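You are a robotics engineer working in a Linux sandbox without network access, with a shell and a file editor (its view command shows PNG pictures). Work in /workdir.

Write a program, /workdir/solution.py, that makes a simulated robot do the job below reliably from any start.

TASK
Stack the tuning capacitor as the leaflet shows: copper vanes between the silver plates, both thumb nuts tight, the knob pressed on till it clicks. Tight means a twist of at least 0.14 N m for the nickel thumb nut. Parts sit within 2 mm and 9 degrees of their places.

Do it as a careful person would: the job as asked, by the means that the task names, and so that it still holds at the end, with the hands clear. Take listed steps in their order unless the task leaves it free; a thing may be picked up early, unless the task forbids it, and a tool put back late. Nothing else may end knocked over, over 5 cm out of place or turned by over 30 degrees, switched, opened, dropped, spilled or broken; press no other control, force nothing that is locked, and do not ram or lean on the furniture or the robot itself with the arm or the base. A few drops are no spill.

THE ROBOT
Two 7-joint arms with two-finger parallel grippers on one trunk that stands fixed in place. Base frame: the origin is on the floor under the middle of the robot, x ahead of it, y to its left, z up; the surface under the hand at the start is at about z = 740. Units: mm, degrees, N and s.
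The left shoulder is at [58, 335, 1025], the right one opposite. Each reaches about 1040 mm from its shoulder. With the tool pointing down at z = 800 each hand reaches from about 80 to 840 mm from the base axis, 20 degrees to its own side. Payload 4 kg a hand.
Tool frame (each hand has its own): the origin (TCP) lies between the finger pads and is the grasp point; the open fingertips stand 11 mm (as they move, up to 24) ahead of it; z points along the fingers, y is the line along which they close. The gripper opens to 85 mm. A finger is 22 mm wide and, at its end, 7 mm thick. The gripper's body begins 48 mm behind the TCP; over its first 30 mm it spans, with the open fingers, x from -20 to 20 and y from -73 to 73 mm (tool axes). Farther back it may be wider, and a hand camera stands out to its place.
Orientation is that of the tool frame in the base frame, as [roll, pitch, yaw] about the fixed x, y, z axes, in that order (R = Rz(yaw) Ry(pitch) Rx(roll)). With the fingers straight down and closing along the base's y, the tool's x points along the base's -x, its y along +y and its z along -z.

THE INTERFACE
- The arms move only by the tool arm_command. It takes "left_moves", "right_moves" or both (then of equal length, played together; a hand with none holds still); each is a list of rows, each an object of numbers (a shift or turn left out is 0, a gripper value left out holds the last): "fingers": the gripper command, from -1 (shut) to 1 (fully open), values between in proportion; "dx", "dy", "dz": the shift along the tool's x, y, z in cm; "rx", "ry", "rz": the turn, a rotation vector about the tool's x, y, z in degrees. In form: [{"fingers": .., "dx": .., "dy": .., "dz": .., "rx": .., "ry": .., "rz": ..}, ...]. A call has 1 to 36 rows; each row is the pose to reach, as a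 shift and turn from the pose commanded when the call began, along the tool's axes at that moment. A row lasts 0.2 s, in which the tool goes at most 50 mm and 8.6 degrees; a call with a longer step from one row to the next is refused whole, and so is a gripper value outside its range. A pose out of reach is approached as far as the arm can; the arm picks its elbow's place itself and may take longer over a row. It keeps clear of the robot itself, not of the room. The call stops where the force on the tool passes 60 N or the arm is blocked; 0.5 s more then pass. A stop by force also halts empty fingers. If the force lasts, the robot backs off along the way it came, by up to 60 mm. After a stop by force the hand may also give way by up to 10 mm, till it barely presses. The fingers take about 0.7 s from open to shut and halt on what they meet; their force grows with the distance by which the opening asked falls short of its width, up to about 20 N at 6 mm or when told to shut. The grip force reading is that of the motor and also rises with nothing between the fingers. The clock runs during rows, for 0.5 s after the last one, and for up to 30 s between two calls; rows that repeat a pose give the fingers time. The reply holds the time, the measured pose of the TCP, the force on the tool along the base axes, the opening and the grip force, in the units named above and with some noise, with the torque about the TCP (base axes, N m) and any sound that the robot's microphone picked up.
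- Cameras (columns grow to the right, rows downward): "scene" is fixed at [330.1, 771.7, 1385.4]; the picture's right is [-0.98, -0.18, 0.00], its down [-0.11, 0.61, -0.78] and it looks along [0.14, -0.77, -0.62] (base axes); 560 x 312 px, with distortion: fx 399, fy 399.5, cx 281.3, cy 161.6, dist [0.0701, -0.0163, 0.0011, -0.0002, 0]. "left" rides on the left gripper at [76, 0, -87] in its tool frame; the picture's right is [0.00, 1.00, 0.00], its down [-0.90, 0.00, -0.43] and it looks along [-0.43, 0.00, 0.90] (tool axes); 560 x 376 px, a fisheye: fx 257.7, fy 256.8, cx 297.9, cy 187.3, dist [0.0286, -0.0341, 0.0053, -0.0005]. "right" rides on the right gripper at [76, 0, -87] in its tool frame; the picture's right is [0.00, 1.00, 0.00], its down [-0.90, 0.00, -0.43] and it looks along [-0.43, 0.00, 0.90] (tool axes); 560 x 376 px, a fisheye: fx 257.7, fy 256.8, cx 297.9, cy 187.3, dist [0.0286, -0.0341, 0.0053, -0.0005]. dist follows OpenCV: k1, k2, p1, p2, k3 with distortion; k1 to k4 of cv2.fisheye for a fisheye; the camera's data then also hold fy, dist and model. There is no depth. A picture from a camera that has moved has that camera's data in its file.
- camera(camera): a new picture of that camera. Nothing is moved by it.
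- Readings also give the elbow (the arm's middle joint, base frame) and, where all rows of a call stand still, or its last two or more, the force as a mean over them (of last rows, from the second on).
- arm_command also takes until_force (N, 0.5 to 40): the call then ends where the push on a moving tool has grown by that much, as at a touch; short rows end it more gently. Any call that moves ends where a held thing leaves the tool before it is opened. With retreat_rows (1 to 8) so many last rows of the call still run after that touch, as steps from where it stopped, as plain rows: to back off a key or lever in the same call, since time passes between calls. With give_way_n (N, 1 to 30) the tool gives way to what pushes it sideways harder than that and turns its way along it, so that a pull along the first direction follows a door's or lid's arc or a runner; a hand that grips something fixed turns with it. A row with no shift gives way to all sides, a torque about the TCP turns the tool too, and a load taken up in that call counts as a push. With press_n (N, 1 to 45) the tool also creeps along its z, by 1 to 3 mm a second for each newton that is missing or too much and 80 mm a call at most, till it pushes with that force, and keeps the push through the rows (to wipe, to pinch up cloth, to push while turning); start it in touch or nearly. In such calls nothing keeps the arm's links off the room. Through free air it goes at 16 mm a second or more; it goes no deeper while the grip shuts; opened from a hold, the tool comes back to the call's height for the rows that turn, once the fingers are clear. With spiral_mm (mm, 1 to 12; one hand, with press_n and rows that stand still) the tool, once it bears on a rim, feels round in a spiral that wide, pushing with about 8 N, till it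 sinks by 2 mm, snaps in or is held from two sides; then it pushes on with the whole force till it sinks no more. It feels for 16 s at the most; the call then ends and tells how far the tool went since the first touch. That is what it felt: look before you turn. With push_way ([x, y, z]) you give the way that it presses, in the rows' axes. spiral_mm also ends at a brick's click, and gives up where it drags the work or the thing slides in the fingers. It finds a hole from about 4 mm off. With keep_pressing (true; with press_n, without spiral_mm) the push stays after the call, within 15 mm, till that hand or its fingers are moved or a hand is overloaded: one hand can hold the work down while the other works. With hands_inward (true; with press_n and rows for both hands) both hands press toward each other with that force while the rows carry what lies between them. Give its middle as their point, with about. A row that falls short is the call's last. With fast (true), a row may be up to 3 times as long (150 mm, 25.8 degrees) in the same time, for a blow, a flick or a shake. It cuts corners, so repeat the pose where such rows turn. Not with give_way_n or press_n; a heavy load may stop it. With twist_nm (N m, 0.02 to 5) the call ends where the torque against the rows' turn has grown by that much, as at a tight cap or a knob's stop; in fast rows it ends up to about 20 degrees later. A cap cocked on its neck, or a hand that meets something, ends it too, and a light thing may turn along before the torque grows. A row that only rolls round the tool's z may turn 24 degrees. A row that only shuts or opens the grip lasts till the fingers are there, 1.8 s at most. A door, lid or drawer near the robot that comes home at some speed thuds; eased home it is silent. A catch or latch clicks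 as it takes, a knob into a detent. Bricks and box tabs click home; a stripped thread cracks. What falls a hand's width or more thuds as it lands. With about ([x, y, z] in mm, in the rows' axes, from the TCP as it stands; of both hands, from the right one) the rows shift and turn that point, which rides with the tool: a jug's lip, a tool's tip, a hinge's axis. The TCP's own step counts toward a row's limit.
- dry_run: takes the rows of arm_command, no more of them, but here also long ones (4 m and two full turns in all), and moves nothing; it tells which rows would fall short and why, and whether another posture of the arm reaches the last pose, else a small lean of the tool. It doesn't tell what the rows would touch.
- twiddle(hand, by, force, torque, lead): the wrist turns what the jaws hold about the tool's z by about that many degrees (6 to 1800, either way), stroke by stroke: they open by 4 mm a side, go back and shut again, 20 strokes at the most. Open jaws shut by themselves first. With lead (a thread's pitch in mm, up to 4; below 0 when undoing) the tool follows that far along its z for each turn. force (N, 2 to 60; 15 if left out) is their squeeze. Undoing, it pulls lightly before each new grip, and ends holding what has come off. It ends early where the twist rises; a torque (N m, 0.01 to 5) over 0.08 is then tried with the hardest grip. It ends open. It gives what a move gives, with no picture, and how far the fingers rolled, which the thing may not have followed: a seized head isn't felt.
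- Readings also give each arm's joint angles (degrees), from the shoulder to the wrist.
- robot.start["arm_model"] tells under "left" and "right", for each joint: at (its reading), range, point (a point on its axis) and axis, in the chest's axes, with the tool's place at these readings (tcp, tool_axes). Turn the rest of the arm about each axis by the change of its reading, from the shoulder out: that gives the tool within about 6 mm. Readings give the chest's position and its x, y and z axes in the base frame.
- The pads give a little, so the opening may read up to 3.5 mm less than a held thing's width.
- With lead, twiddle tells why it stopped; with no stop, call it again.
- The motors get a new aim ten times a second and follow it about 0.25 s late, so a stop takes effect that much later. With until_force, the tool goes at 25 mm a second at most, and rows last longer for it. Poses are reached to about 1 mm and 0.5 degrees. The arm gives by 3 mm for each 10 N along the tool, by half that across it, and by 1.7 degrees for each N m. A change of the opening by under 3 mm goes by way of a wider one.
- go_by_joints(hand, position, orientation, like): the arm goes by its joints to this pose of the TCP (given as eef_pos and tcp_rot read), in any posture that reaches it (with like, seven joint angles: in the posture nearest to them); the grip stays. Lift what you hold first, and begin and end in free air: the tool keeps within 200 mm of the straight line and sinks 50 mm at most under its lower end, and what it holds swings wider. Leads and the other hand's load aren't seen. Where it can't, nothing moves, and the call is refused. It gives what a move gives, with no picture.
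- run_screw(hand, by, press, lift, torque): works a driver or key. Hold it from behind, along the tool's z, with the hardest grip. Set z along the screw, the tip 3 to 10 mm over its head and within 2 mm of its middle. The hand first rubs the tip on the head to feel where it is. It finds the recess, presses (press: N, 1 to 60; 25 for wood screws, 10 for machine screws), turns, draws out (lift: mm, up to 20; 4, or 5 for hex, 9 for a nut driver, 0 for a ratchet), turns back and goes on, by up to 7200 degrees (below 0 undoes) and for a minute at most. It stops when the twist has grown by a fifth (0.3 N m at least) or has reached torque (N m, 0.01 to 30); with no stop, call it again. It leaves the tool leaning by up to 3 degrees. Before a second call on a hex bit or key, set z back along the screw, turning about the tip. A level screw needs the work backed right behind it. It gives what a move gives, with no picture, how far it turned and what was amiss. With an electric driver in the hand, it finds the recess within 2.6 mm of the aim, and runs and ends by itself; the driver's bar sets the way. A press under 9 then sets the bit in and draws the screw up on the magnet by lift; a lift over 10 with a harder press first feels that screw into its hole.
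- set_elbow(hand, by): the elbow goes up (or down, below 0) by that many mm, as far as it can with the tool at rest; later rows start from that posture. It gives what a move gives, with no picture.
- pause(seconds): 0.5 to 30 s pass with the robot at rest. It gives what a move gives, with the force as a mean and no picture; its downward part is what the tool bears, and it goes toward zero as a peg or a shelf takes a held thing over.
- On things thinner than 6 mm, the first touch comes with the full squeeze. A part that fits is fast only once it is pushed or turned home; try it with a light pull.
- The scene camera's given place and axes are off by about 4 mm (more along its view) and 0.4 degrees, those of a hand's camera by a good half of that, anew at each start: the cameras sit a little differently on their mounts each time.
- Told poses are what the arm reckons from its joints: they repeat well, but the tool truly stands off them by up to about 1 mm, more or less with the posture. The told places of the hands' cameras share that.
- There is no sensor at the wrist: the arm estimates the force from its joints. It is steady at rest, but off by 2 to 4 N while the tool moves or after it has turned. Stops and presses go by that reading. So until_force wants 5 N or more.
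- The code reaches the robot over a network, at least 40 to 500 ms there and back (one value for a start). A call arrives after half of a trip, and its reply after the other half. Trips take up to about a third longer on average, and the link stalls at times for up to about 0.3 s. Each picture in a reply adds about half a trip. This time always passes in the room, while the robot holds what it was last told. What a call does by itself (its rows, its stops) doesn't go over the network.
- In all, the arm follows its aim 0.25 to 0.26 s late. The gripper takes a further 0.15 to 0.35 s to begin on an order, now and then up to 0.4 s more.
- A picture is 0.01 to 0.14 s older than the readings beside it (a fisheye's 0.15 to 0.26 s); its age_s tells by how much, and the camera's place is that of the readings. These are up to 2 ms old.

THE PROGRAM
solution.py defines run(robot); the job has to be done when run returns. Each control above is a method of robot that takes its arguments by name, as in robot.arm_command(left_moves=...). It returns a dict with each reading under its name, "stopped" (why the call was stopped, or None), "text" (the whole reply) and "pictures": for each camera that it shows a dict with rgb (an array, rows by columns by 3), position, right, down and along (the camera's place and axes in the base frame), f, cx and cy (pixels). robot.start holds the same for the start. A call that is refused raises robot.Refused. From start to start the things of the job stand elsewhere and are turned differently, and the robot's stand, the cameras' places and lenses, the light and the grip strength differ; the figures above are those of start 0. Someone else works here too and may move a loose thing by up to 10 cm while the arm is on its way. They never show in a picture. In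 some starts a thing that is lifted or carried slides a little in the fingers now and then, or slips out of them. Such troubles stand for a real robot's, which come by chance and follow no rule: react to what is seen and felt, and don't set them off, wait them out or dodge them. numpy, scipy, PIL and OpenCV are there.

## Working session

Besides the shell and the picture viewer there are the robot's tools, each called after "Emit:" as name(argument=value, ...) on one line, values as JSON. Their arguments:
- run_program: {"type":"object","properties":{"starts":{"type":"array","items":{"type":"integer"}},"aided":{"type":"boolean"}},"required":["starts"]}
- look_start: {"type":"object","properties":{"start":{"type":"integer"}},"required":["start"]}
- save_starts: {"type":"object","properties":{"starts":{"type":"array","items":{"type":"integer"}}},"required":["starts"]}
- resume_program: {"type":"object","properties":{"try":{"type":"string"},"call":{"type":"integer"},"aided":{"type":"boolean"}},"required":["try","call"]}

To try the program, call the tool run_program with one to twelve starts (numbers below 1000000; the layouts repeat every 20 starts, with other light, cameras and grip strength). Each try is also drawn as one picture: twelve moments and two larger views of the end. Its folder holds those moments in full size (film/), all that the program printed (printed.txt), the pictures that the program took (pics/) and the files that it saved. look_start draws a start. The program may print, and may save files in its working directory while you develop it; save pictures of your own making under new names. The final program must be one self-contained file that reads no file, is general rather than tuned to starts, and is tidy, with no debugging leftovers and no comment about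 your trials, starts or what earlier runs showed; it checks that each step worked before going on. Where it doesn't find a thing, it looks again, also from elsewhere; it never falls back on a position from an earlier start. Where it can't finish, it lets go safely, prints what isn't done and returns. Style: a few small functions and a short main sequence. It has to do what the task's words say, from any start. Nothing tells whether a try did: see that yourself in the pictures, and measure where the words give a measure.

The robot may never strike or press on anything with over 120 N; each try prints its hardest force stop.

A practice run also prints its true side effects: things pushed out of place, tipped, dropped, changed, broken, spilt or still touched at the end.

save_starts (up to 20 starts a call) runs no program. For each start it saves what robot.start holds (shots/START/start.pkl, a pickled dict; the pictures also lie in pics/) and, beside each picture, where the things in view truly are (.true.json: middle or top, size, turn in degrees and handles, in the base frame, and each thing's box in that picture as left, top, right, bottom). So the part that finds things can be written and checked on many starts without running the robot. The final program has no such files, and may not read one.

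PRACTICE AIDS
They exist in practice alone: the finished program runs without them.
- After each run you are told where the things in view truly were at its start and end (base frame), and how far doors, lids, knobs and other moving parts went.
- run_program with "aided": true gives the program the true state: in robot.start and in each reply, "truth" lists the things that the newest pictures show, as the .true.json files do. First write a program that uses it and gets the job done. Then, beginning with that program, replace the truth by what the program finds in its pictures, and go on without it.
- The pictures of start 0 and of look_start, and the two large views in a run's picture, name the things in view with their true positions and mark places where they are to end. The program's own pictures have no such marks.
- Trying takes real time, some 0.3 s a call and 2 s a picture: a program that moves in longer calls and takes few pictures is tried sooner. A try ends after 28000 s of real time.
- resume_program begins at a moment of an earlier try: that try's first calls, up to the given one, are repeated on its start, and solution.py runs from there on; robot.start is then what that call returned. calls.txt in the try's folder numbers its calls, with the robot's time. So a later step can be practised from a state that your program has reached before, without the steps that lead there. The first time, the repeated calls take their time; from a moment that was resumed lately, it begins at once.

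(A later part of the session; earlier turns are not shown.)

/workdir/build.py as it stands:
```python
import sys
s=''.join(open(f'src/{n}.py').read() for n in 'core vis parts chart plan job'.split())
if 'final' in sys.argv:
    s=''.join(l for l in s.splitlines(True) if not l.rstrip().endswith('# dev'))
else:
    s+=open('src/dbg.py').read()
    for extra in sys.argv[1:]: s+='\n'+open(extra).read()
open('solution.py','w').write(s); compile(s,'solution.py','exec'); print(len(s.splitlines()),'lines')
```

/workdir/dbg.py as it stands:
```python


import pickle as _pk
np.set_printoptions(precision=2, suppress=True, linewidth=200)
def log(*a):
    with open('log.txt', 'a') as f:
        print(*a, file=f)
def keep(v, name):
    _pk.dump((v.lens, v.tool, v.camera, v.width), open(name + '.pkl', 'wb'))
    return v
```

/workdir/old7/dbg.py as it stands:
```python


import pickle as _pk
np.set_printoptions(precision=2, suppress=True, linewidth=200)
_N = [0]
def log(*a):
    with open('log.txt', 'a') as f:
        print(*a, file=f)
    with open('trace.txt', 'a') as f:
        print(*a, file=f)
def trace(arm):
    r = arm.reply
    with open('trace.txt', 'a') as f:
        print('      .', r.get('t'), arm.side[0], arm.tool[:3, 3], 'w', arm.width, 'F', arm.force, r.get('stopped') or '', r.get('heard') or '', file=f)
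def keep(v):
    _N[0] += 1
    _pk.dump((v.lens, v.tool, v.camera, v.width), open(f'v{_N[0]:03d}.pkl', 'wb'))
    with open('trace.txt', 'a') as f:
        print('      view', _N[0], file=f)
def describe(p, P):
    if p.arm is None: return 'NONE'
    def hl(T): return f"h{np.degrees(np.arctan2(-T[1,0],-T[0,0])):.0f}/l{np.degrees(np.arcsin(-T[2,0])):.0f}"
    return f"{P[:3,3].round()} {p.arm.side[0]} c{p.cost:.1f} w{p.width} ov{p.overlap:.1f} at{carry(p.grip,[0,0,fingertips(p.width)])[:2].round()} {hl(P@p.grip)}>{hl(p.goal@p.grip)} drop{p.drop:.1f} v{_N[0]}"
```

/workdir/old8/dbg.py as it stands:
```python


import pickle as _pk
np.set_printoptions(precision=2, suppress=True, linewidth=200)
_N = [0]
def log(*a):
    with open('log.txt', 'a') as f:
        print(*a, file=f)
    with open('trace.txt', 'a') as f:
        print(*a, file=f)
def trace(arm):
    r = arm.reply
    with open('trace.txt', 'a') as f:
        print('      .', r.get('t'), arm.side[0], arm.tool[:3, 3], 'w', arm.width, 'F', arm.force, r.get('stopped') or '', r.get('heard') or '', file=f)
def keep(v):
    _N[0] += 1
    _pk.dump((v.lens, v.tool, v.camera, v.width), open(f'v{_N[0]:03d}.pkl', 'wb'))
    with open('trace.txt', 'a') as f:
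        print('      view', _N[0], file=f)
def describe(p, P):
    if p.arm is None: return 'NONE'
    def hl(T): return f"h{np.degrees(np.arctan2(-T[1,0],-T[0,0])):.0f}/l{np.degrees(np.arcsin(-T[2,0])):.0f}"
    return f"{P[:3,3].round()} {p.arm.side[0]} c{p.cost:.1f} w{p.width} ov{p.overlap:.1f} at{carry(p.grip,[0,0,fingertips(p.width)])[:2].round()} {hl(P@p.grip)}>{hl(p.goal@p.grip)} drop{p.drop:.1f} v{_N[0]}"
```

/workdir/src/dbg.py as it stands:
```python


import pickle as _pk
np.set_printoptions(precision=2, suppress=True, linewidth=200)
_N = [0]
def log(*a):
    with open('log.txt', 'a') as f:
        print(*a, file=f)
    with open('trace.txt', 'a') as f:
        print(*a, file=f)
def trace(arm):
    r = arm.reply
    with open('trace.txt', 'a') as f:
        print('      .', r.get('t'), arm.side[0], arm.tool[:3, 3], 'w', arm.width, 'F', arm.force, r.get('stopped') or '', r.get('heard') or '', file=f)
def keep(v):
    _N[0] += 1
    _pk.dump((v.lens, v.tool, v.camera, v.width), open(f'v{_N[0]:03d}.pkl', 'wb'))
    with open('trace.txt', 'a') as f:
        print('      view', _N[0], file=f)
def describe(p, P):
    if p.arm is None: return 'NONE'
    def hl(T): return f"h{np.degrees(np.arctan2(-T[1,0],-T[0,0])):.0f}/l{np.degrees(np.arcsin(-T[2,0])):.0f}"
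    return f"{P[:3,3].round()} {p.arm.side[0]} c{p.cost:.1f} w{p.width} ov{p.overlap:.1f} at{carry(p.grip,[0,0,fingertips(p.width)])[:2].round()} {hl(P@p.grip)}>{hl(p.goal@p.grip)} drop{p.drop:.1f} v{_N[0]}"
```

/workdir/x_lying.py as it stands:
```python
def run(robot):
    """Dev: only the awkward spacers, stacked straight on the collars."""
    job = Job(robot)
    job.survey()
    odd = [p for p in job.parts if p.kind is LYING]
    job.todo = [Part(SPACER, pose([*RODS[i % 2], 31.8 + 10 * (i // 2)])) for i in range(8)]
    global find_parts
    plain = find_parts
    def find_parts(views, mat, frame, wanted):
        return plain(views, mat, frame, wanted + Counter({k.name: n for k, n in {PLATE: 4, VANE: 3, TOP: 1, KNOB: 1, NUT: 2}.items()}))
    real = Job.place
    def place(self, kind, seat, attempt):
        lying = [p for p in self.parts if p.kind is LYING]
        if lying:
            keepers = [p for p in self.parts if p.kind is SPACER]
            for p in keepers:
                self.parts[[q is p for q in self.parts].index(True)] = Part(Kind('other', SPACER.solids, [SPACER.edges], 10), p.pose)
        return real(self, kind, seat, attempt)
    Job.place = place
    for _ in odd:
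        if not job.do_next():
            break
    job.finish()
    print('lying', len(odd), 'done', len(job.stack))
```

```bash
cd /workdir && python build.py x_lying.py && diff -r old8 src
```

```text
1453 lines
diff -r old8/chart.py src/chart.py
208a209
>             plain &= share > 0.75 or not kind.on_rim
diff -r old8/job.py src/job.py
183c183,184
<             seen, share = examine(SPACER, [self.view_at(lookout(self.arm, guesses[-1][:2, 3], TRAVEL))], guesses)
---
>             again = examine(SPACER, [self.view_at(lookout(self.arm, guesses[-1][:2, 3], TRAVEL))], guesses)
>             seen, share = again if again[1] > 0.4 else (seen, share)
```

Emit:
run_program(starts=[122,142,162,182,140,141,143,146,150,153], aided=true)

```text
start 122: the program ran to its end; ended at 414 s after 207 calls; force stops 0; side effects: none; picture: runs/044_start122/film.png
truly, at the start (base frame, mm): capacitor frame middle [456.0, 85.0, 802.0], turned -90.0 degrees; fixed plate middle [325.0, 280.0, 761.0], turned -90.0 degrees; brass spacer middle [234.0, 320.0, 746.0], turned -29.0 degrees; brass spacer middle [577.0, -10.0, 756.0], turned -160.0 degrees; copper moving vane middle [326.0, -120.0, 757.0], turned -90.0 degrees; fixed plate middle [395.0, 280.0, 761.0], turned -90.0 degrees; brass spacer middle [239.0, -71.0, 745.0], turned -27.0 degrees; brass spacer middle [272.0, 205.0, 756.0], turned -109.0 degrees; copper moving vane middle [414.0, -120.0, 757.0], turned -90.0 degrees; fixed plate middle [465.0, 280.0, 761.0], turned -90.0 degrees; brass spacer middle [466.0, 183.0, 756.0], turned -33.0 degrees; brass spacer middle [525.0, -53.0, 756.0], turned 66.0 degrees; copper moving vane middle [502.0, -120.0, 757.0], turned -90.0 degrees; fixed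 plate middle [535.0, 280.0, 761.0], turned -90.0 degrees; brass spacer middle [257.0, 274.0, 746.0], turned -71.0 degrees; brass spacer middle [545.0, -23.0, 756.0], turned 87.0 degrees
truly, at the end (base frame, mm): capacitor frame middle [456.0, 85.0, 802.0], turned -90.0 degrees; fixed plate middle [325.0, 280.0, 761.0], turned -90.0 degrees; brass spacer middle [471.0, 40.0, 788.0], turned -77.0 degrees; brass spacer middle [577.0, -10.0, 756.0], turned -160.0 degrees; copper moving vane middle [326.0, -120.0, 757.0], turned -90.0 degrees; fixed plate middle [395.0, 280.0, 761.0], turned -90.0 degrees; brass spacer middle [239.0, -71.0, 745.0], turned -27.0 degrees; brass spacer middle [272.0, 205.0, 756.0], turned -109.0 degrees; copper moving vane middle [414.0, -120.0, 757.0], turned -90.0 degrees; fixed plate middle [465.0, 280.0, 761.0], turned -90.0 degrees; brass spacer middle [466.0, 183.0, 756.0], turned -33.0 degrees; brass spacer middle [525.0, -53.0, 756.0], turned 66.0 degrees; copper moving vane middle [502.0, -120.0, 757.0], turned -90.0 degrees; fixed plate middle [535.0, 280.0, 761.0], turned -90.0 degrees; brass spacer middle [471.0, 130.0, 788.0], turned 25.0 degrees; brass spacer middle [545.0, -23.0, 756.0], turned 87.0 degrees
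lying 2 done 2

start 142: the program ran to its end; ended at 269 s after 120 calls; force stops 0; side effects: none; picture: runs/044_start142/film.png
truly, at the start (base frame, mm): capacitor frame middle [456.0, 85.0, 802.0], turned -90.0 degrees; fixed plate middle [325.0, 280.0, 761.0], turned -90.0 degrees; brass spacer middle [234.0, 320.0, 746.0], turned -29.0 degrees; brass spacer middle [577.0, -10.0, 756.0], turned -160.0 degrees; copper moving vane middle [326.0, -120.0, 757.0], turned -90.0 degrees; fixed plate middle [395.0, 280.0, 761.0], turned -90.0 degrees; brass spacer middle [239.0, -71.0, 745.0], turned -27.0 degrees; brass spacer middle [272.0, 205.0, 756.0], turned -109.0 degrees; copper moving vane middle [414.0, -120.0, 757.0], turned -90.0 degrees; fixed plate middle [465.0, 280.0, 761.0], turned -90.0 degrees; brass spacer middle [466.0, 183.0, 756.0], turned -34.0 degrees; brass spacer middle [525.0, -53.0, 756.0], turned 66.0 degrees; copper moving vane middle [502.0, -120.0, 757.0], turned -90.0 degrees; fixed plate middle [535.0, 280.0, 761.0], turned -90.0 degrees; brass spacer middle [257.0, 274.0, 746.0], turned -71.0 degrees; brass spacer middle [545.0, -23.0, 756.0], turned 87.0 degrees
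truly, at the end (base frame, mm): capacitor frame middle [456.0, 85.0, 802.0], turned -90.0 degrees; fixed plate middle [325.0, 280.0, 761.0], turned -90.0 degrees; brass spacer middle [471.0, 130.0, 788.0], turned -70.0 degrees; brass spacer middle [577.0, -10.0, 756.0], turned -160.0 degrees; copper moving vane middle [326.0, -120.0, 757.0], turned -90.0 degrees; fixed plate middle [395.0, 280.0, 761.0], turned -90.0 degrees; brass spacer middle [239.0, -71.0, 745.0], turned -27.0 degrees; brass spacer middle [272.0, 205.0, 756.0], turned -109.0 degrees; copper moving vane middle [414.0, -120.0, 757.0], turned -90.0 degrees; fixed plate middle [465.0, 280.0, 761.0], turned -90.0 degrees; brass spacer middle [466.0, 183.0, 756.0], turned -34.0 degrees; brass spacer middle [525.0, -53.0, 756.0], turned 66.0 degrees; copper moving vane middle [502.0, -120.0, 757.0], turned -90.0 degrees; fixed plate middle [535.0, 280.0, 761.0], turned -90.0 degrees; brass spacer middle [257.0, 274.0, 746.0], turned -71.0 degrees; brass spacer middle [545.0, -23.0, 756.0], turned 87.0 degrees
lying 1 done 1

start 162: the program ran to its end; ended at 391 s after 190 calls; force stops 0; side effects: none; picture: runs/044_start162/film.png
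truly, at the start (base frame, mm): capacitor frame middle [456.0, 85.0, 802.0], turned -90.0 degrees; fixed plate middle [325.0, 280.0, 761.0], turned -90.0 degrees; brass spacer middle [234.0, 320.0, 746.0], turned -29.0 degrees; brass spacer middle [577.0, -10.0, 756.0], turned -160.0 degrees; copper moving vane middle [326.0, -120.0, 757.0], turned -90.0 degrees; fixed plate middle [395.0, 280.0, 761.0], turned -90.0 degrees; brass spacer middle [239.0, -71.0, 745.0], turned -27.0 degrees; brass spacer middle [272.0, 205.0, 756.0], turned -109.0 degrees; copper moving vane middle [414.0, -120.0, 757.0], turned -90.0 degrees; fixed plate middle [465.0, 280.0, 761.0], turned -90.0 degrees; brass spacer middle [466.0, 183.0, 756.0], turned -33.0 degrees; brass spacer middle [525.0, -53.0, 756.0], turned 66.0 degrees; copper moving vane middle [502.0, -120.0, 757.0], turned -90.0 degrees; fixed plate middle [535.0, 280.0, 761.0], turned -90.0 degrees; brass spacer middle [257.0, 274.0, 746.0], turned -71.0 degrees; brass spacer middle [545.0, -23.0, 756.0], turned 87.0 degrees
truly, at the end (base frame, mm): capacitor frame middle [456.0, 85.0, 802.0], turned -90.0 degrees; fixed plate middle [325.0, 280.0, 761.0], turned -90.0 degrees; brass spacer middle [234.0, 320.0, 746.0], turned -29.0 degrees; brass spacer middle [577.0, -10.0, 756.0], turned -160.0 degrees; copper moving vane middle [326.0, -120.0, 757.0], turned -90.0 degrees; fixed plate middle [395.0, 280.0, 761.0], turned -90.0 degrees; brass spacer middle [239.0, -71.0, 745.0], turned -27.0 degrees; brass spacer middle [272.0, 205.0, 756.0], turned -109.0 degrees; copper moving vane middle [414.0, -120.0, 757.0], turned -90.0 degrees; fixed plate middle [465.0, 280.0, 761.0], turned -90.0 degrees; brass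 spacer middle [525.0, -53.0, 756.0], turned 66.0 degrees; copper moving vane middle [502.0, -120.0, 757.0], turned -90.0 degrees; fixed plate middle [535.0, 280.0, 761.0], turned -90.0 degrees; brass spacer middle [471.0, 40.0, 788.0], turned 160.0 degrees; brass spacer middle [545.0, -23.0, 756.0], turned 87.0 degrees; top plate middle [571.0, 103.0, 764.0], turned -99.0 degrees
Step 1: the spacer is not where it was
lying 2 done 2

start 182: the program ran to its end; ended at 403 s after 201 calls; force stops 0; side effects: none; picture: runs/044_start182/film.png
truly, at the start (base frame, mm): capacitor frame middle [456.0, 85.0, 802.0], turned -90.0 degrees; fixed plate middle [325.0, 280.0, 761.0], turned -90.0 degrees; brass spacer middle [234.0, 320.0, 746.0], turned -29.0 degrees; brass spacer middle [577.0, -10.0, 756.0], turned -160.0 degrees; copper moving vane middle [326.0, -120.0, 757.0], turned -90.0 degrees; fixed plate middle [395.0, 280.0, 761.0], turned -90.0 degrees; brass spacer middle [239.0, -71.0, 745.0], turned -27.0 degrees; brass spacer middle [272.0, 205.0, 756.0], turned -109.0 degrees; copper moving vane middle [414.0, -120.0, 757.0], turned -90.0 degrees; fixed plate middle [465.0, 280.0, 761.0], turned -90.0 degrees; brass spacer middle [466.0, 183.0, 756.0], turned -33.0 degrees; brass spacer middle [525.0, -53.0, 756.0], turned 66.0 degrees; copper moving vane middle [502.0, -120.0, 757.0], turned -90.0 degrees; fixed plate middle [535.0, 280.0, 761.0], turned -90.0 degrees; brass spacer middle [257.0, 274.0, 746.0], turned -71.0 degrees; brass spacer middle [545.0, -23.0, 756.0], turned 87.0 degrees
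truly, at the end (base frame, mm): capacitor frame middle [456.0, 85.0, 802.0], turned -90.0 degrees; fixed plate middle [325.0, 280.0, 761.0], turned -90.0 degrees; brass spacer middle [471.0, 41.0, 788.0], turned -71.0 degrees; brass spacer middle [577.0, -10.0, 756.0], turned -160.0 degrees; copper moving vane middle [326.0, -120.0, 757.0], turned -90.0 degrees; fixed plate middle [395.0, 280.0, 761.0], turned -90.0 degrees; brass spacer middle [239.0, -71.0, 745.0], turned -27.0 degrees; brass spacer middle [272.0, 205.0, 756.0], turned -109.0 degrees; copper moving vane middle [414.0, -120.0, 757.0], turned -90.0 degrees; fixed plate middle [465.0, 280.0, 761.0], turned -90.0 degrees; brass spacer middle [466.0, 183.0, 756.0], turned -33.0 degrees; brass spacer middle [525.0, -53.0, 756.0], turned 66.0 degrees; copper moving vane middle [502.0, -120.0, 757.0], turned -90.0 degrees; fixed plate middle [535.0, 280.0, 761.0], turned -90.0 degrees; brass spacer middle [471.0, 130.0, 788.0], turned 31.0 degrees; brass spacer middle [545.0, -23.0, 756.0], turned 87.0 degrees
lying 2 done 2

start 140: the program ran to its end; ended at 97 s after 39 calls; force stops 0; side effects: none; picture: runs/044_start140/film.png
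truly, at the start (base frame, mm): capacitor frame middle [456.0, 85.0, 802.0], turned -90.0 degrees; fixed plate middle [325.0, 280.0, 761.0], turned -90.0 degrees; brass spacer middle [512.0, 202.0, 756.0], turned -178.0 degrees; brass spacer middle [287.0, 88.0, 756.0], turned 138.0 degrees; copper moving vane middle [326.0, -120.0, 757.0], turned -90.0 degrees; fixed plate middle [395.0, 280.0, 761.0], turned -90.0 degrees; brass spacer middle [259.0, 43.0, 745.0], turned 17.0 degrees; brass spacer middle [276.0, -106.0, 756.0], turned -81.0 degrees; copper moving vane middle [414.0, -120.0, 757.0], turned -90.0 degrees; fixed plate middle [465.0, 280.0, 761.0], turned -90.0 degrees; brass spacer middle [242.0, 296.0, 745.0], turned -60.0 degrees; brass spacer middle [342.0, 106.0, 756.0], turned 83.0 degrees; copper moving vane middle [502.0, -120.0, 757.0], turned -90.0 degrees; fixed plate middle [535.0, 280.0, 761.0], turned -90.0 degrees; brass spacer middle [276.0, 218.0, 756.0], turned 110.0 degrees; brass spacer middle [339.0, 199.0, 756.0], turned 153.0 degrees
truly, at the end (base frame, mm): capacitor frame middle [456.0, 85.0, 802.0], turned -90.0 degrees; fixed plate middle [325.0, 280.0, 761.0], turned -90.0 degrees; brass spacer middle [512.0, 202.0, 756.0], turned -178.0 degrees; brass spacer middle [287.0, 88.0, 756.0], turned 138.0 degrees; copper moving vane middle [326.0, -120.0, 757.0], turned -90.0 degrees; fixed plate middle [395.0, 280.0, 761.0], turned -90.0 degrees; brass spacer middle [259.0, 43.0, 745.0], turned 17.0 degrees; brass spacer middle [276.0, -106.0, 756.0], turned -81.0 degrees; copper moving vane middle [414.0, -120.0, 757.0], turned -90.0 degrees; fixed plate middle [465.0, 280.0, 761.0], turned -90.0 degrees; brass spacer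 middle [242.0, 296.0, 745.0], turned -60.0 degrees; brass spacer middle [342.0, 106.0, 756.0], turned 83.0 degrees; copper moving vane middle [502.0, -120.0, 757.0], turned -90.0 degrees; fixed plate middle [535.0, 280.0, 761.0], turned -90.0 degrees; brass spacer middle [276.0, 218.0, 756.0], turned 110.0 degrees; brass spacer middle [339.0, 199.0, 756.0], turned 153.0 degrees
lying 0 done 0

start 141: the program ran to its end; ended at 294 s after 143 calls; force stops 0; side effects: none; picture: runs/044_start141/film.png
truly, at the start (base frame, mm): capacitor frame middle [456.0, 85.0, 802.0], turned -90.0 degrees; fixed plate middle [325.0, 280.0, 761.0], turned -90.0 degrees; brass spacer middle [334.0, 67.0, 756.0], turned 138.0 degrees; brass spacer middle [274.0, 190.0, 756.0], turned -23.0 degrees; copper moving vane middle [326.0, -120.0, 757.0], turned -90.0 degrees; fixed plate middle [395.0, 280.0, 761.0], turned -90.0 degrees; brass spacer middle [351.0, 191.0, 756.0], turned 49.0 degrees; brass spacer middle [259.0, 140.0, 746.0], turned -94.0 degrees; copper moving vane middle [414.0, -120.0, 757.0], turned -90.0 degrees; fixed plate middle [465.0, 280.0, 761.0], turned -90.0 degrees; brass spacer middle [272.0, 91.0, 756.0], turned -144.0 degrees; brass spacer middle [272.0, -118.0, 756.0], turned -108.0 degrees; copper moving vane middle [502.0, -120.0, 757.0], turned -90.0 degrees; fixed plate middle [535.0, 280.0, 761.0], turned -90.0 degrees; brass spacer middle [330.0, 31.0, 756.0], turned -90.0 degrees; brass spacer middle [416.0, 361.0, 756.0], turned 77.0 degrees
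truly, at the end (base frame, mm): capacitor frame middle [456.0, 85.0, 802.0], turned -90.0 degrees; fixed plate middle [325.0, 280.0, 761.0], turned -90.0 degrees; brass spacer middle [334.0, 67.0, 756.0], turned 138.0 degrees; brass spacer middle [274.0, 190.0, 756.0], turned -23.0 degrees; copper moving vane middle [326.0, -120.0, 757.0], turned -90.0 degrees; fixed plate middle [395.0, 280.0, 761.0], turned -90.0 degrees; brass spacer middle [351.0, 191.0, 756.0], turned 49.0 degrees; brass spacer middle [471.0, 130.0, 788.0], turned 126.0 degrees; copper moving vane middle [414.0, -120.0, 757.0], turned -90.0 degrees; fixed plate middle [465.0, 280.0, 761.0], turned -90.0 degrees; brass spacer middle [272.0, 91.0, 756.0], turned -144.0 degrees; brass spacer middle [272.0, -118.0, 756.0], turned -108.0 degrees; copper moving vane middle [502.0, -120.0, 757.0], turned -90.0 degrees; fixed plate middle [535.0, 280.0, 761.0], turned -90.0 degrees; brass spacer middle [330.0, 31.0, 756.0], turned -90.0 degrees; brass spacer middle [416.0, 361.0, 756.0], turned 77.0 degrees
Step 1: the spacer slipped out of the fingers
Step 1: the spacer is not on its seat
lying 1 done 1

start 143: the program ran to its end; ended at 97 s after 39 calls; force stops 0; side effects: none; picture: runs/044_start143/film.png
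truly, at the start (base frame, mm): capacitor frame middle [456.0, 85.0, 802.0], turned -90.0 degrees; fixed plate middle [325.0, 280.0, 761.0], turned -90.0 degrees; brass spacer middle [516.0, -14.0, 756.0], turned 147.0 degrees; brass spacer middle [542.0, 173.0, 756.0], turned -77.0 degrees; copper moving vane middle [318.0, -126.0, 757.0], turned 26.0 degrees; fixed plate middle [395.0, 280.0, 761.0], turned -90.0 degrees; brass spacer middle [258.0, 61.0, 745.0], turned -4.0 degrees; brass spacer middle [304.0, 7.0, 756.0], turned 79.0 degrees; copper moving vane middle [414.0, -120.0, 757.0], turned -90.0 degrees; fixed plate middle [465.0, 280.0, 761.0], turned -90.0 degrees; brass spacer middle [242.0, -50.0, 745.0], turned 48.0 degrees; brass spacer middle [365.0, 202.0, 756.0], turned -149.0 degrees; copper moving vane middle [502.0, -120.0, 757.0], turned -90.0 degrees; fixed plate middle [535.0, 280.0, 761.0], turned -90.0 degrees; brass spacer middle [549.0, -45.0, 756.0], turned 10.0 degrees; brass spacer middle [452.0, 190.0, 756.0], turned 27.0 degrees
truly, at the end (base frame, mm): capacitor frame middle [456.0, 85.0, 802.0], turned -90.0 degrees; fixed plate middle [325.0, 280.0, 761.0], turned -90.0 degrees; brass spacer middle [516.0, -14.0, 756.0], turned 147.0 degrees; brass spacer middle [542.0, 173.0, 756.0], turned -77.0 degrees; copper moving vane middle [318.0, -126.0, 757.0], turned 26.0 degrees; fixed plate middle [395.0, 280.0, 761.0], turned -90.0 degrees; brass spacer middle [258.0, 61.0, 745.0], turned -4.0 degrees; brass spacer middle [304.0, 7.0, 756.0], turned 79.0 degrees; copper moving vane middle [414.0, -120.0, 757.0], turned -90.0 degrees; fixed plate middle [465.0, 280.0, 761.0], turned -90.0 degrees; brass spacer middle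 [242.0, -50.0, 745.0], turned 48.0 degrees; brass spacer middle [365.0, 202.0, 756.0], turned -149.0 degrees; copper moving vane middle [502.0, -120.0, 757.0], turned -90.0 degrees; fixed plate middle [535.0, 280.0, 761.0], turned -90.0 degrees; brass spacer middle [549.0, -45.0, 756.0], turned 10.0 degrees; brass spacer middle [452.0, 190.0, 756.0], turned 27.0 degrees
lying 0 done 0

start 146: the program ran to its end; ended at 273 s after 130 calls; force stops 0; side effects: none; picture: runs/044_start146/film.png
truly, at the start (base frame, mm): capacitor frame middle [506.0, 85.0, 802.0], turned -90.0 degrees; fixed plate middle [375.0, 280.0, 761.0], turned -90.0 degrees; brass spacer middle [611.0, 2.0, 756.0], turned -9.0 degrees; brass spacer middle [431.0, 197.0, 756.0], turned -178.0 degrees; copper moving vane middle [376.0, -120.0, 757.0], turned -90.0 degrees; fixed plate middle [445.0, 280.0, 761.0], turned -90.0 degrees; brass spacer middle [416.0, 23.0, 756.0], turned 40.0 degrees; brass spacer middle [644.0, 174.0, 756.0], turned -98.0 degrees; copper moving vane middle [464.0, -120.0, 757.0], turned -90.0 degrees; fixed plate middle [515.0, 280.0, 761.0], turned -90.0 degrees; brass spacer middle [663.0, -62.0, 745.0], turned 4.0 degrees; brass spacer middle [305.0, -160.0, 745.0], turned 107.0 degrees; copper moving vane middle [552.0, -120.0, 757.0], turned -90.0 degrees; fixed plate middle [585.0, 280.0, 761.0], turned -90.0 degrees; brass spacer middle [285.0, 69.0, 746.0], turned 54.0 degrees; brass spacer middle [306.0, -83.0, 745.0], turned 15.0 degrees
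truly, at the end (base frame, mm): capacitor frame middle [506.0, 85.0, 802.0], turned -90.0 degrees; fixed plate middle [375.0, 280.0, 761.0], turned -90.0 degrees; brass spacer middle [521.0, 130.0, 788.0], turned 3.0 degrees; brass spacer middle [431.0, 197.0, 756.0], turned -178.0 degrees; copper moving vane middle [376.0, -120.0, 757.0], turned -90.0 degrees; fixed plate middle [445.0, 280.0, 761.0], turned -90.0 degrees; brass spacer middle [416.0, 23.0, 756.0], turned 40.0 degrees; brass spacer middle [644.0, 174.0, 756.0], turned -98.0 degrees; copper moving vane middle [464.0, -120.0, 757.0], turned -90.0 degrees; fixed plate middle [515.0, 280.0, 761.0], turned -90.0 degrees; brass spacer middle [663.0, -62.0, 745.0], turned 4.0 degrees; brass spacer middle [305.0, -160.0, 745.0], turned 107.0 degrees; copper moving vane middle [552.0, -120.0, 757.0], turned -90.0 degrees; fixed plate middle [585.0, 280.0, 761.0], turned -90.0 degrees; brass spacer middle [606.0, -115.0, 756.0], turned 21.0 degrees; brass spacer middle [306.0, -83.0, 745.0], turned 15.0 degrees
Step 1: the spacer is not where it was
lying 1 done 1

start 150: the program ran to its end; ended at 279 s after 120 calls; force stops 0; side effects: none; picture: runs/044_start150/film.png
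truly, at the start (base frame, mm): capacitor frame middle [556.0, 35.0, 802.0], turned -90.0 degrees; fixed plate middle [425.0, 230.0, 761.0], turned -90.0 degrees; brass spacer middle [726.0, 85.0, 745.0], turned 89.0 degrees; brass spacer middle [377.0, 280.0, 756.0], turned 127.0 degrees; copper moving vane middle [405.0, -154.0, 757.0], turned 92.0 degrees; fixed plate middle [495.0, 230.0, 761.0], turned -90.0 degrees; brass spacer middle [341.0, 95.0, 745.0], turned -62.0 degrees; brass spacer middle [408.0, 41.0, 756.0], turned 57.0 degrees; copper moving vane middle [514.0, -170.0, 757.0], turned -90.0 degrees; fixed plate middle [565.0, 230.0, 761.0], turned -90.0 degrees; brass spacer middle [343.0, 309.0, 745.0], turned 88.0 degrees; brass spacer middle [731.0, -107.0, 746.0], turned -11.0 degrees; copper moving vane middle [602.0, -170.0, 757.0], turned -90.0 degrees; fixed plate middle [635.0, 230.0, 761.0], turned -90.0 degrees; brass spacer middle [384.0, 213.0, 756.0], turned -174.0 degrees; brass spacer middle [444.0, 117.0, 756.0], turned -33.0 degrees
truly, at the end (base frame, mm): capacitor frame middle [556.0, 35.0, 802.0], turned -90.0 degrees; fixed plate middle [425.0, 230.0, 761.0], turned -90.0 degrees; brass spacer middle [726.0, 85.0, 745.0], turned 89.0 degrees; brass spacer middle [377.0, 280.0, 756.0], turned 127.0 degrees; copper moving vane middle [405.0, -154.0, 757.0], turned 92.0 degrees; fixed plate middle [495.0, 230.0, 761.0], turned -90.0 degrees; brass spacer middle [341.0, 95.0, 745.0], turned -62.0 degrees; brass spacer middle [408.0, 41.0, 756.0], turned 57.0 degrees; copper moving vane middle [514.0, -170.0, 757.0], turned -90.0 degrees; fixed plate middle [565.0, 230.0, 761.0], turned -90.0 degrees; brass spacer middle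 [343.0, 309.0, 745.0], turned 88.0 degrees; brass spacer middle [571.0, 80.0, 788.0], turned -20.0 degrees; copper moving vane middle [602.0, -170.0, 757.0], turned -90.0 degrees; fixed plate middle [635.0, 230.0, 761.0], turned -90.0 degrees; brass spacer middle [384.0, 213.0, 756.0], turned -174.0 degrees; brass spacer middle [444.0, 117.0, 756.0], turned -33.0 degrees
lying 1 done 1

start 153: the program ran to its end; ended at 94 s after 39 calls; force stops 0; side effects: none; picture: runs/044_start153/film.png
truly, at the start (base frame, mm): capacitor frame middle [381.0, 80.0, 802.0], turned 93.0 degrees; fixed plate middle [325.0, 280.0, 761.0], turned -90.0 degrees; brass spacer middle [483.0, 130.0, 756.0], turned 103.0 degrees; brass spacer middle [257.0, 169.0, 745.0], turned -118.0 degrees; copper moving vane middle [333.0, -118.0, 757.0], turned 60.0 degrees; fixed plate middle [395.0, 280.0, 761.0], turned -90.0 degrees; brass spacer middle [551.0, -4.0, 756.0], turned 6.0 degrees; brass spacer middle [274.0, 354.0, 756.0], turned 62.0 degrees; copper moving vane middle [414.0, -120.0, 757.0], turned -90.0 degrees; fixed plate middle [465.0, 280.0, 761.0], turned -90.0 degrees; brass spacer middle [259.0, -46.0, 745.0], turned -2.0 degrees; brass spacer middle [410.0, -31.0, 756.0], turned 106.0 degrees; copper moving vane middle [502.0, -120.0, 757.0], turned -90.0 degrees; fixed plate middle [535.0, 280.0, 761.0], turned -90.0 degrees; brass spacer middle [489.0, 198.0, 756.0], turned 5.0 degrees; brass spacer middle [236.0, -151.0, 745.0], turned -168.0 degrees
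truly, at the end (base frame, mm): capacitor frame middle [381.0, 80.0, 802.0], turned 93.0 degrees; fixed plate middle [325.0, 280.0, 761.0], turned -90.0 degrees; brass spacer middle [483.0, 130.0, 756.0], turned 103.0 degrees; brass spacer middle [257.0, 169.0, 745.0], turned -118.0 degrees; copper moving vane middle [333.0, -118.0, 757.0], turned 60.0 degrees; fixed plate middle [395.0, 280.0, 761.0], turned -90.0 degrees; brass spacer middle [551.0, -4.0, 756.0], turned 6.0 degrees; copper moving vane middle [414.0, -120.0, 757.0], turned -90.0 degrees; fixed plate middle [465.0, 280.0, 761.0], turned -90.0 degrees; brass spacer middle [259.0, -46.0, 745.0], turned -2.0 degrees; brass spacer middle [410.0, -31.0, 756.0], turned 106.0 degrees; copper moving vane middle [502.0, -120.0, 757.0], turned -90.0 degrees; fixed plate middle [535.0, 280.0, 761.0], turned -90.0 degrees; brass spacer middle [489.0, 198.0, 756.0], turned 5.0 degrees; brass spacer middle [236.0, -151.0, 745.0], turned -168.0 degrees; top plate middle [567.0, 98.0, 762.0], turned 49.0 degrees
lying 0 done 0
```

```bash
cd /workdir && python build.py final && python -c "import solution" && for s in 162 146 142; do echo "== $s"; grep -v "found\|brassy\|ways" runs/044_start$s/log.txt | cut -c1-170 | head -48; done; echo; grep "found spacer" runs/044_start142/log.txt | head -14 | cut -c1-120; grep "found spacer" runs/044_start162/log.txt | head -30| cut -c1-120
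```

```text
1381 lines
== 162
frame [457.77  85.33 749.89   0.     0.    -0.16] 0.86
calibrate left [456.07  84.24 751.     0.     0.    -0.12] 0.81 [ 0.88  0.1  -1.71 -0.2   0.05  0.01]
STEP 0 spacer 0 81.9
  inspect spacer 56 [ 0.09 -0.67  0.    0.    0.   -1.07] 1.0
  plan False [259. 273. 740.] l c8.0 w14 ov2.5 at[-5.  2.] h-180/l10>h-170/l10 drop0.0 v14
  near [-0.1   0.35  0.    0.    0.   -0.  ] 0.98
  held [0.23 1.06 0.   0.   0.   0.06] 0.45 width 12.0 33.9
  inspect spacer 56 [ -0.45  -0.31   0.     0.     0.   -18.9 ] 0.94
  plan False [338. 161. 751.] l c2.4 w13 ov5.5 at[ 8. -0.] h-169/l0>h90/l-56 drop0.0 v18
  near [ 0. -0.  0.  0.  0.  0.] 0.0
MISHAP the spacer is not where it was 173.5
STEP 0 spacer 1 173.5
frame [456.73  84.24 752.18   0.     0.    -0.06] 0.84
  frame [-0.8  -0.16  0.12  0.    0.   -0.03] 0.94
  on frame [ 0.03 -0.07 -0.33  0.    0.   -0.  ] 0.64
STEP 1 spacer 0 222.9
  inspect spacer 56 [ 0.06 -0.15  0.    0.    0.    0.12] 0.94
  plan False [393. 209. 751.] l c3.2 w11 ov10.0 at[0. 0.] h99/l0>h90/l0 drop0.0 v30
  near [-0.04 -1.04  0.    0.    0.   -0.  ] 0.99
  held [ 0.  0.  0. -0.  0. -0.] 0.0 width 10.1 33.9
  inspect spacer 56 [0.46 1.12 0.   0.   0.   0.41] 0.94
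  plan False [339.  46. 751.] l c2.4 w13 ov5.5 at[ 8. -0.] h-180/l0>h90/l-56 drop0.0 v34
  near [ 0.86 -0.27  0.    0.    0.   -0.  ] 1.0
  held [ 0.05  0.   -0.   -0.    0.    0.01] 0.06 width 12.0 33.7
  inspect spacer 0 [-0.04  0.1   0.    0.    0.    0.  ] 0.92
  plan True [545. 186. 751.] l c0.9 w13 ov9.0 at[0. 0.] h105/l0>h105/l0 drop0.0 v37
  near [0.06 0.15 0.05 0.   0.   0.  ] 0.73
  held [-0.66  0.19  0.    0.   -0.    0.  ] 0.5 width 12.9 33.9
  frame [-0.02  0.27 -0.05  0.    0.   -0.01] 0.96
  same [-0.08  0.07  0.    0.   -0.    0.  ] 0.54 slid [ 0.04 -0.12 -0.38 -2.88 -0.77  0.01] 0.58
  down -0.0 0.0  
  frame [ 0.14 -0.07 -0.17  0.    0.   -0.01] 0.96
  on frame [ 0.05 -0.08  2.47  0.    0.    0.  ] 0.82
== 146
frame [508.38  86.43 755.52   0.     0.     0.01] 0.85
calibrate left [506.93  85.47 751.     0.     0.     0.34] 0.81 [ 0.23 -0.63  3.88 -0.14  0.24 -0.23]
STEP 0 spacer 0 83.3
  inspect spacer 56 [-0.34 -0.47  0.    0.    0.   -1.26] 0.62
  plan False [286.  69. 740.] l c4.7 w13 ov5.5 at[-8.  0.] h143/l0>h90/l-56 drop0.0 v14
  near [-0.62  0.37  0.    0.    0.   -0.  ] 0.98
  held [-0.35 -0.   -0.   -0.   -0.    0.02] 0.12 width 12.0 36.6
  inspect spacer 0 [ 0.67 -0.71  0.    0.    0.    0.  ] 0.94
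  plan True [601. -49. 751.] l c0.9 w13 ov9.0 at[0. 0.] h-165/l0>h-165/l0 drop0.0 v17
  near [0.02 0.05 0.03 0.   0.   0.  ] 0.01
MISHAP the spacer is not where it was 173.4
STEP 0 spacer 1 173.4
frame [508.05  85.2  751.96   0.     0.     0.23] 0.75
  inspect spacer 0 [-0.69  0.3   0.    0.    0.    0.  ] 0.95
  plan True [612.   3. 751.] l c0.9 w13 ov9.0 at[0. 0.] h-135/l0>h-120/l0 drop0.0 v26
  near [-0.21 -0.24  0.23  0.    0.    0.  ] 0.88
  held [ 0.41 -0.77  0.    0.    0.    0.  ] 0.91 width 12.8 36.3
  frame [-1.01  0.19  0.17  0.    0.    0.21] 0.95
  same [-0.13 -0.04  0.01 -0.    0.   -0.  ] 0.57 slid [ 0.13  0.14  0.09  1.75 -1.75 -0.01] 0.64
  down 0.4 0.0  
  frame [ 0.13 -0.03  0.17  0.    0.   -0.11] 0.93
  on frame [ 0.04  0.05  1.09  0.    0.   -0.  ] 0.7
== 142
frame [455.67  85.29 751.94   0.     0.    -0.01] 0.84
calibrate left [455.93  84.46 751.     0.     0.     0.14] 0.84 [-0.37 -0.37  0.08  0.08  0.28  0.  ]
STEP 0 spacer 0 84.7
  inspect spacer 56 [ 0.14  0.41  0.    0.    0.   -0.08] 0.68
  plan False [234. 320. 740.] l c4.7 w11 ov6.2 at[0. 0.] h150/l20>h150/l20 drop0.0 v14
  near [-0.67  1.82  0.    0.    0.    0.  ] 0.75
  held [-0. -0. -0.  0.  0.  0.] 0.0 width 9.9 22.6
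  inspect spacer 56 [-0.09 -1.65  0.    0.    0.    0.3 ] 0.98
  plan False [339.  44. 751.] l c2.3 w13 ov5.5 at[-8.  0.] h60/l0>h90/l-56 drop0.0 v18
  near [-1.26  0.04  0.    0.    0.   -0.  ] 1.0
  held [-0.02 -0.   -0.    0.   -0.   -0.  ] 0.1 width 12.2 23.0
  inspect spacer 0 [ 0.1  -0.44  0.    0.    0.    0.  ] 0.95
  plan True [544. 186. 751.] l c0.9 w13 ov9.0 at[0. 0.] h-150/l0>h-150/l0 drop0.0 v21
  near [ 0.09 -0.03  0.05  0.    0.    0.  ] 0.97
  held [-0.32 -0.23  0.   -0.    0.   -0.  ] 0.78 width 12.9 22.4
  frame [ 0.08 -0.12 -0.24  0.    0.    0.02] 0.95
  same [ 0.06 -0.09  0.   -0.   -0.   -0.  ] 0.89 slid [ 0.19  0.05  0.07  0.65 -1.12  0.  ] 0.94
  down 0.6 0.0  
  frame [-0.18  0.01  0.12  0.    0.   -0.04] 0.96
  on frame [0.46 0.14 0.93 0.   0.   0.  ] 0.84

  found spacer 0 0 False [466.51 182.24 751.     0.     0.     0.  ] 1.5 0.94
  found spacer 0 0 False [238.6  -72.01 740.     0.     0.     0.  ] 1.4 0.74
  found spacer 0 0 False [577.2  -10.71 751.     0.     0.     0.  ] 1.38 0.85
  found spacer 0 0 False [545.38 -23.92 751.     0.     0.     0.  ] 1.22 0.85
  found spacer 0 0 False [271.47 204.61 751.     0.     0.     0.  ] 1.12 0.81
  found spacer 0 0 False [525.35 -54.14 751.     0.     0.     0.  ] 1.07 0.83
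  found spacer 0 0 False [254.93 276.94 740.     0.     0.     0.  ] 1.04 0.63
  found spacer 0 0 True [234.62 319.25 740.     0.     0.    60.56] 1.03 0.77
  found spacer 0 0 False [466.6  182.17 751.     0.     0.     0.  ] 1.49 0.96
  found spacer 0 0 False [238.78 -72.03 740.     0.     0.     0.  ] 1.32 0.81
  found spacer 0 0 False [577.33 -10.89 751.     0.     0.     0.  ] 1.25 0.93
  found spacer 0 0 False [545.32 -24.07 751.     0.     0.     0.  ] 1.1 0.9
  found spacer 0 0 True [258.34 273.6  740.     0.     0.    21.08] 1.1 1.0
  found spacer 0 0 False [525.15 -53.99 751.     0.     0.     0.  ] 1.07 0.91
  found spacer 0 0 True [234.79 319.45 740.     0.     0.    59.74] 1.01 0.91
  found spacer 0 0 False [272.59 204.51 751.     0.     0.     0.  ] 0.98 0.84
  found spacer 0 0 False [466.6  182.17 751.     0.     0.     0.  ] 1.43 0.97
  found spacer 0 0 False [238.94 -72.09 740.     0.     0.     0.  ] 1.38 0.87
  found spacer 0 0 False [577.42 -11.19 751.     0.     0.     0.  ] 1.32 0.95
  found spacer 0 0 False [545.47 -24.15 751.     0.     0.     0.  ] 1.06 0.91
  found spacer 0 0 True [234.59 319.44 740.     0.     0.    58.86] 1.03 0.86
  found spacer 0 0 False [525.38 -54.05 751.     0.     0.     0.  ] 1.02 0.93
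  found spacer 0 0 False [272.37 204.43 751.     0.     0.     0.  ] 0.92 0.87
  found spacer 0 0 True [393.03 208.92 751.     0.     0.     8.62] 0.89 0.98
```

```bash
cd /workdir && python build.py final && diff final_043.py solution.py; python -c "import solution; print('import ok', callable(solution.run))"; awk 'length>120' solution.py | wc -l; grep -n "# dev\|log(\|open(\|pickle\|truth\|trace(\|keep(" solution.py; python -m pyflakes solution.py 2>&1 | head; head -30 solution.py
```

```text
1381 lines
639a640
>             plain &= share > 0.75 or not kind.on_rim
1087c1088,1089
<             seen, share = examine(SPACER, [self.view_at(lookout(self.arm, guesses[-1][:2, 3], TRAVEL))], guesses)
---
>             again = examine(SPACER, [self.view_at(lookout(self.arm, guesses[-1][:2, 3], TRAVEL))], guesses)
>             seen, share = again if again[1] > 0.4 else (seen, share)
import ok True
0
477:        edges, grain = edges[np.abs(edges[:, 5]) < 0.7], self.grain(np.log(self.rgb + 40) if image is None else image)
python3.13: No module named pyflakes
"""Stacks a tuning capacitor: plates, spacers and vanes, then the top plate, two thumb nuts and the knob."""
from collections import Counter, namedtuple
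from contextlib import suppress
from functools import lru_cache, partial
from itertools import islice, product

import cv2
import numpy as np
from scipy.ndimage import grey_erosion
from scipy.spatial import ConvexHull
from scipy.spatial.transform import Rotation


class Mishap(Exception):
    """A step did not go as planned."""


# ---------------------------------------------------------------- poses (mm, degrees)

UP = np.array([0.0, 0.0, 1.0])
inv = np.linalg.inv


def turn(axis, degrees):
    return Rotation.from_euler(axis, degrees, degrees=True).as_matrix()


def pose(place=(0, 0, 0), axes=np.eye(3)):
    T = np.eye(4)
    T[:3, :3], T[:3, 3] = axes, place
```

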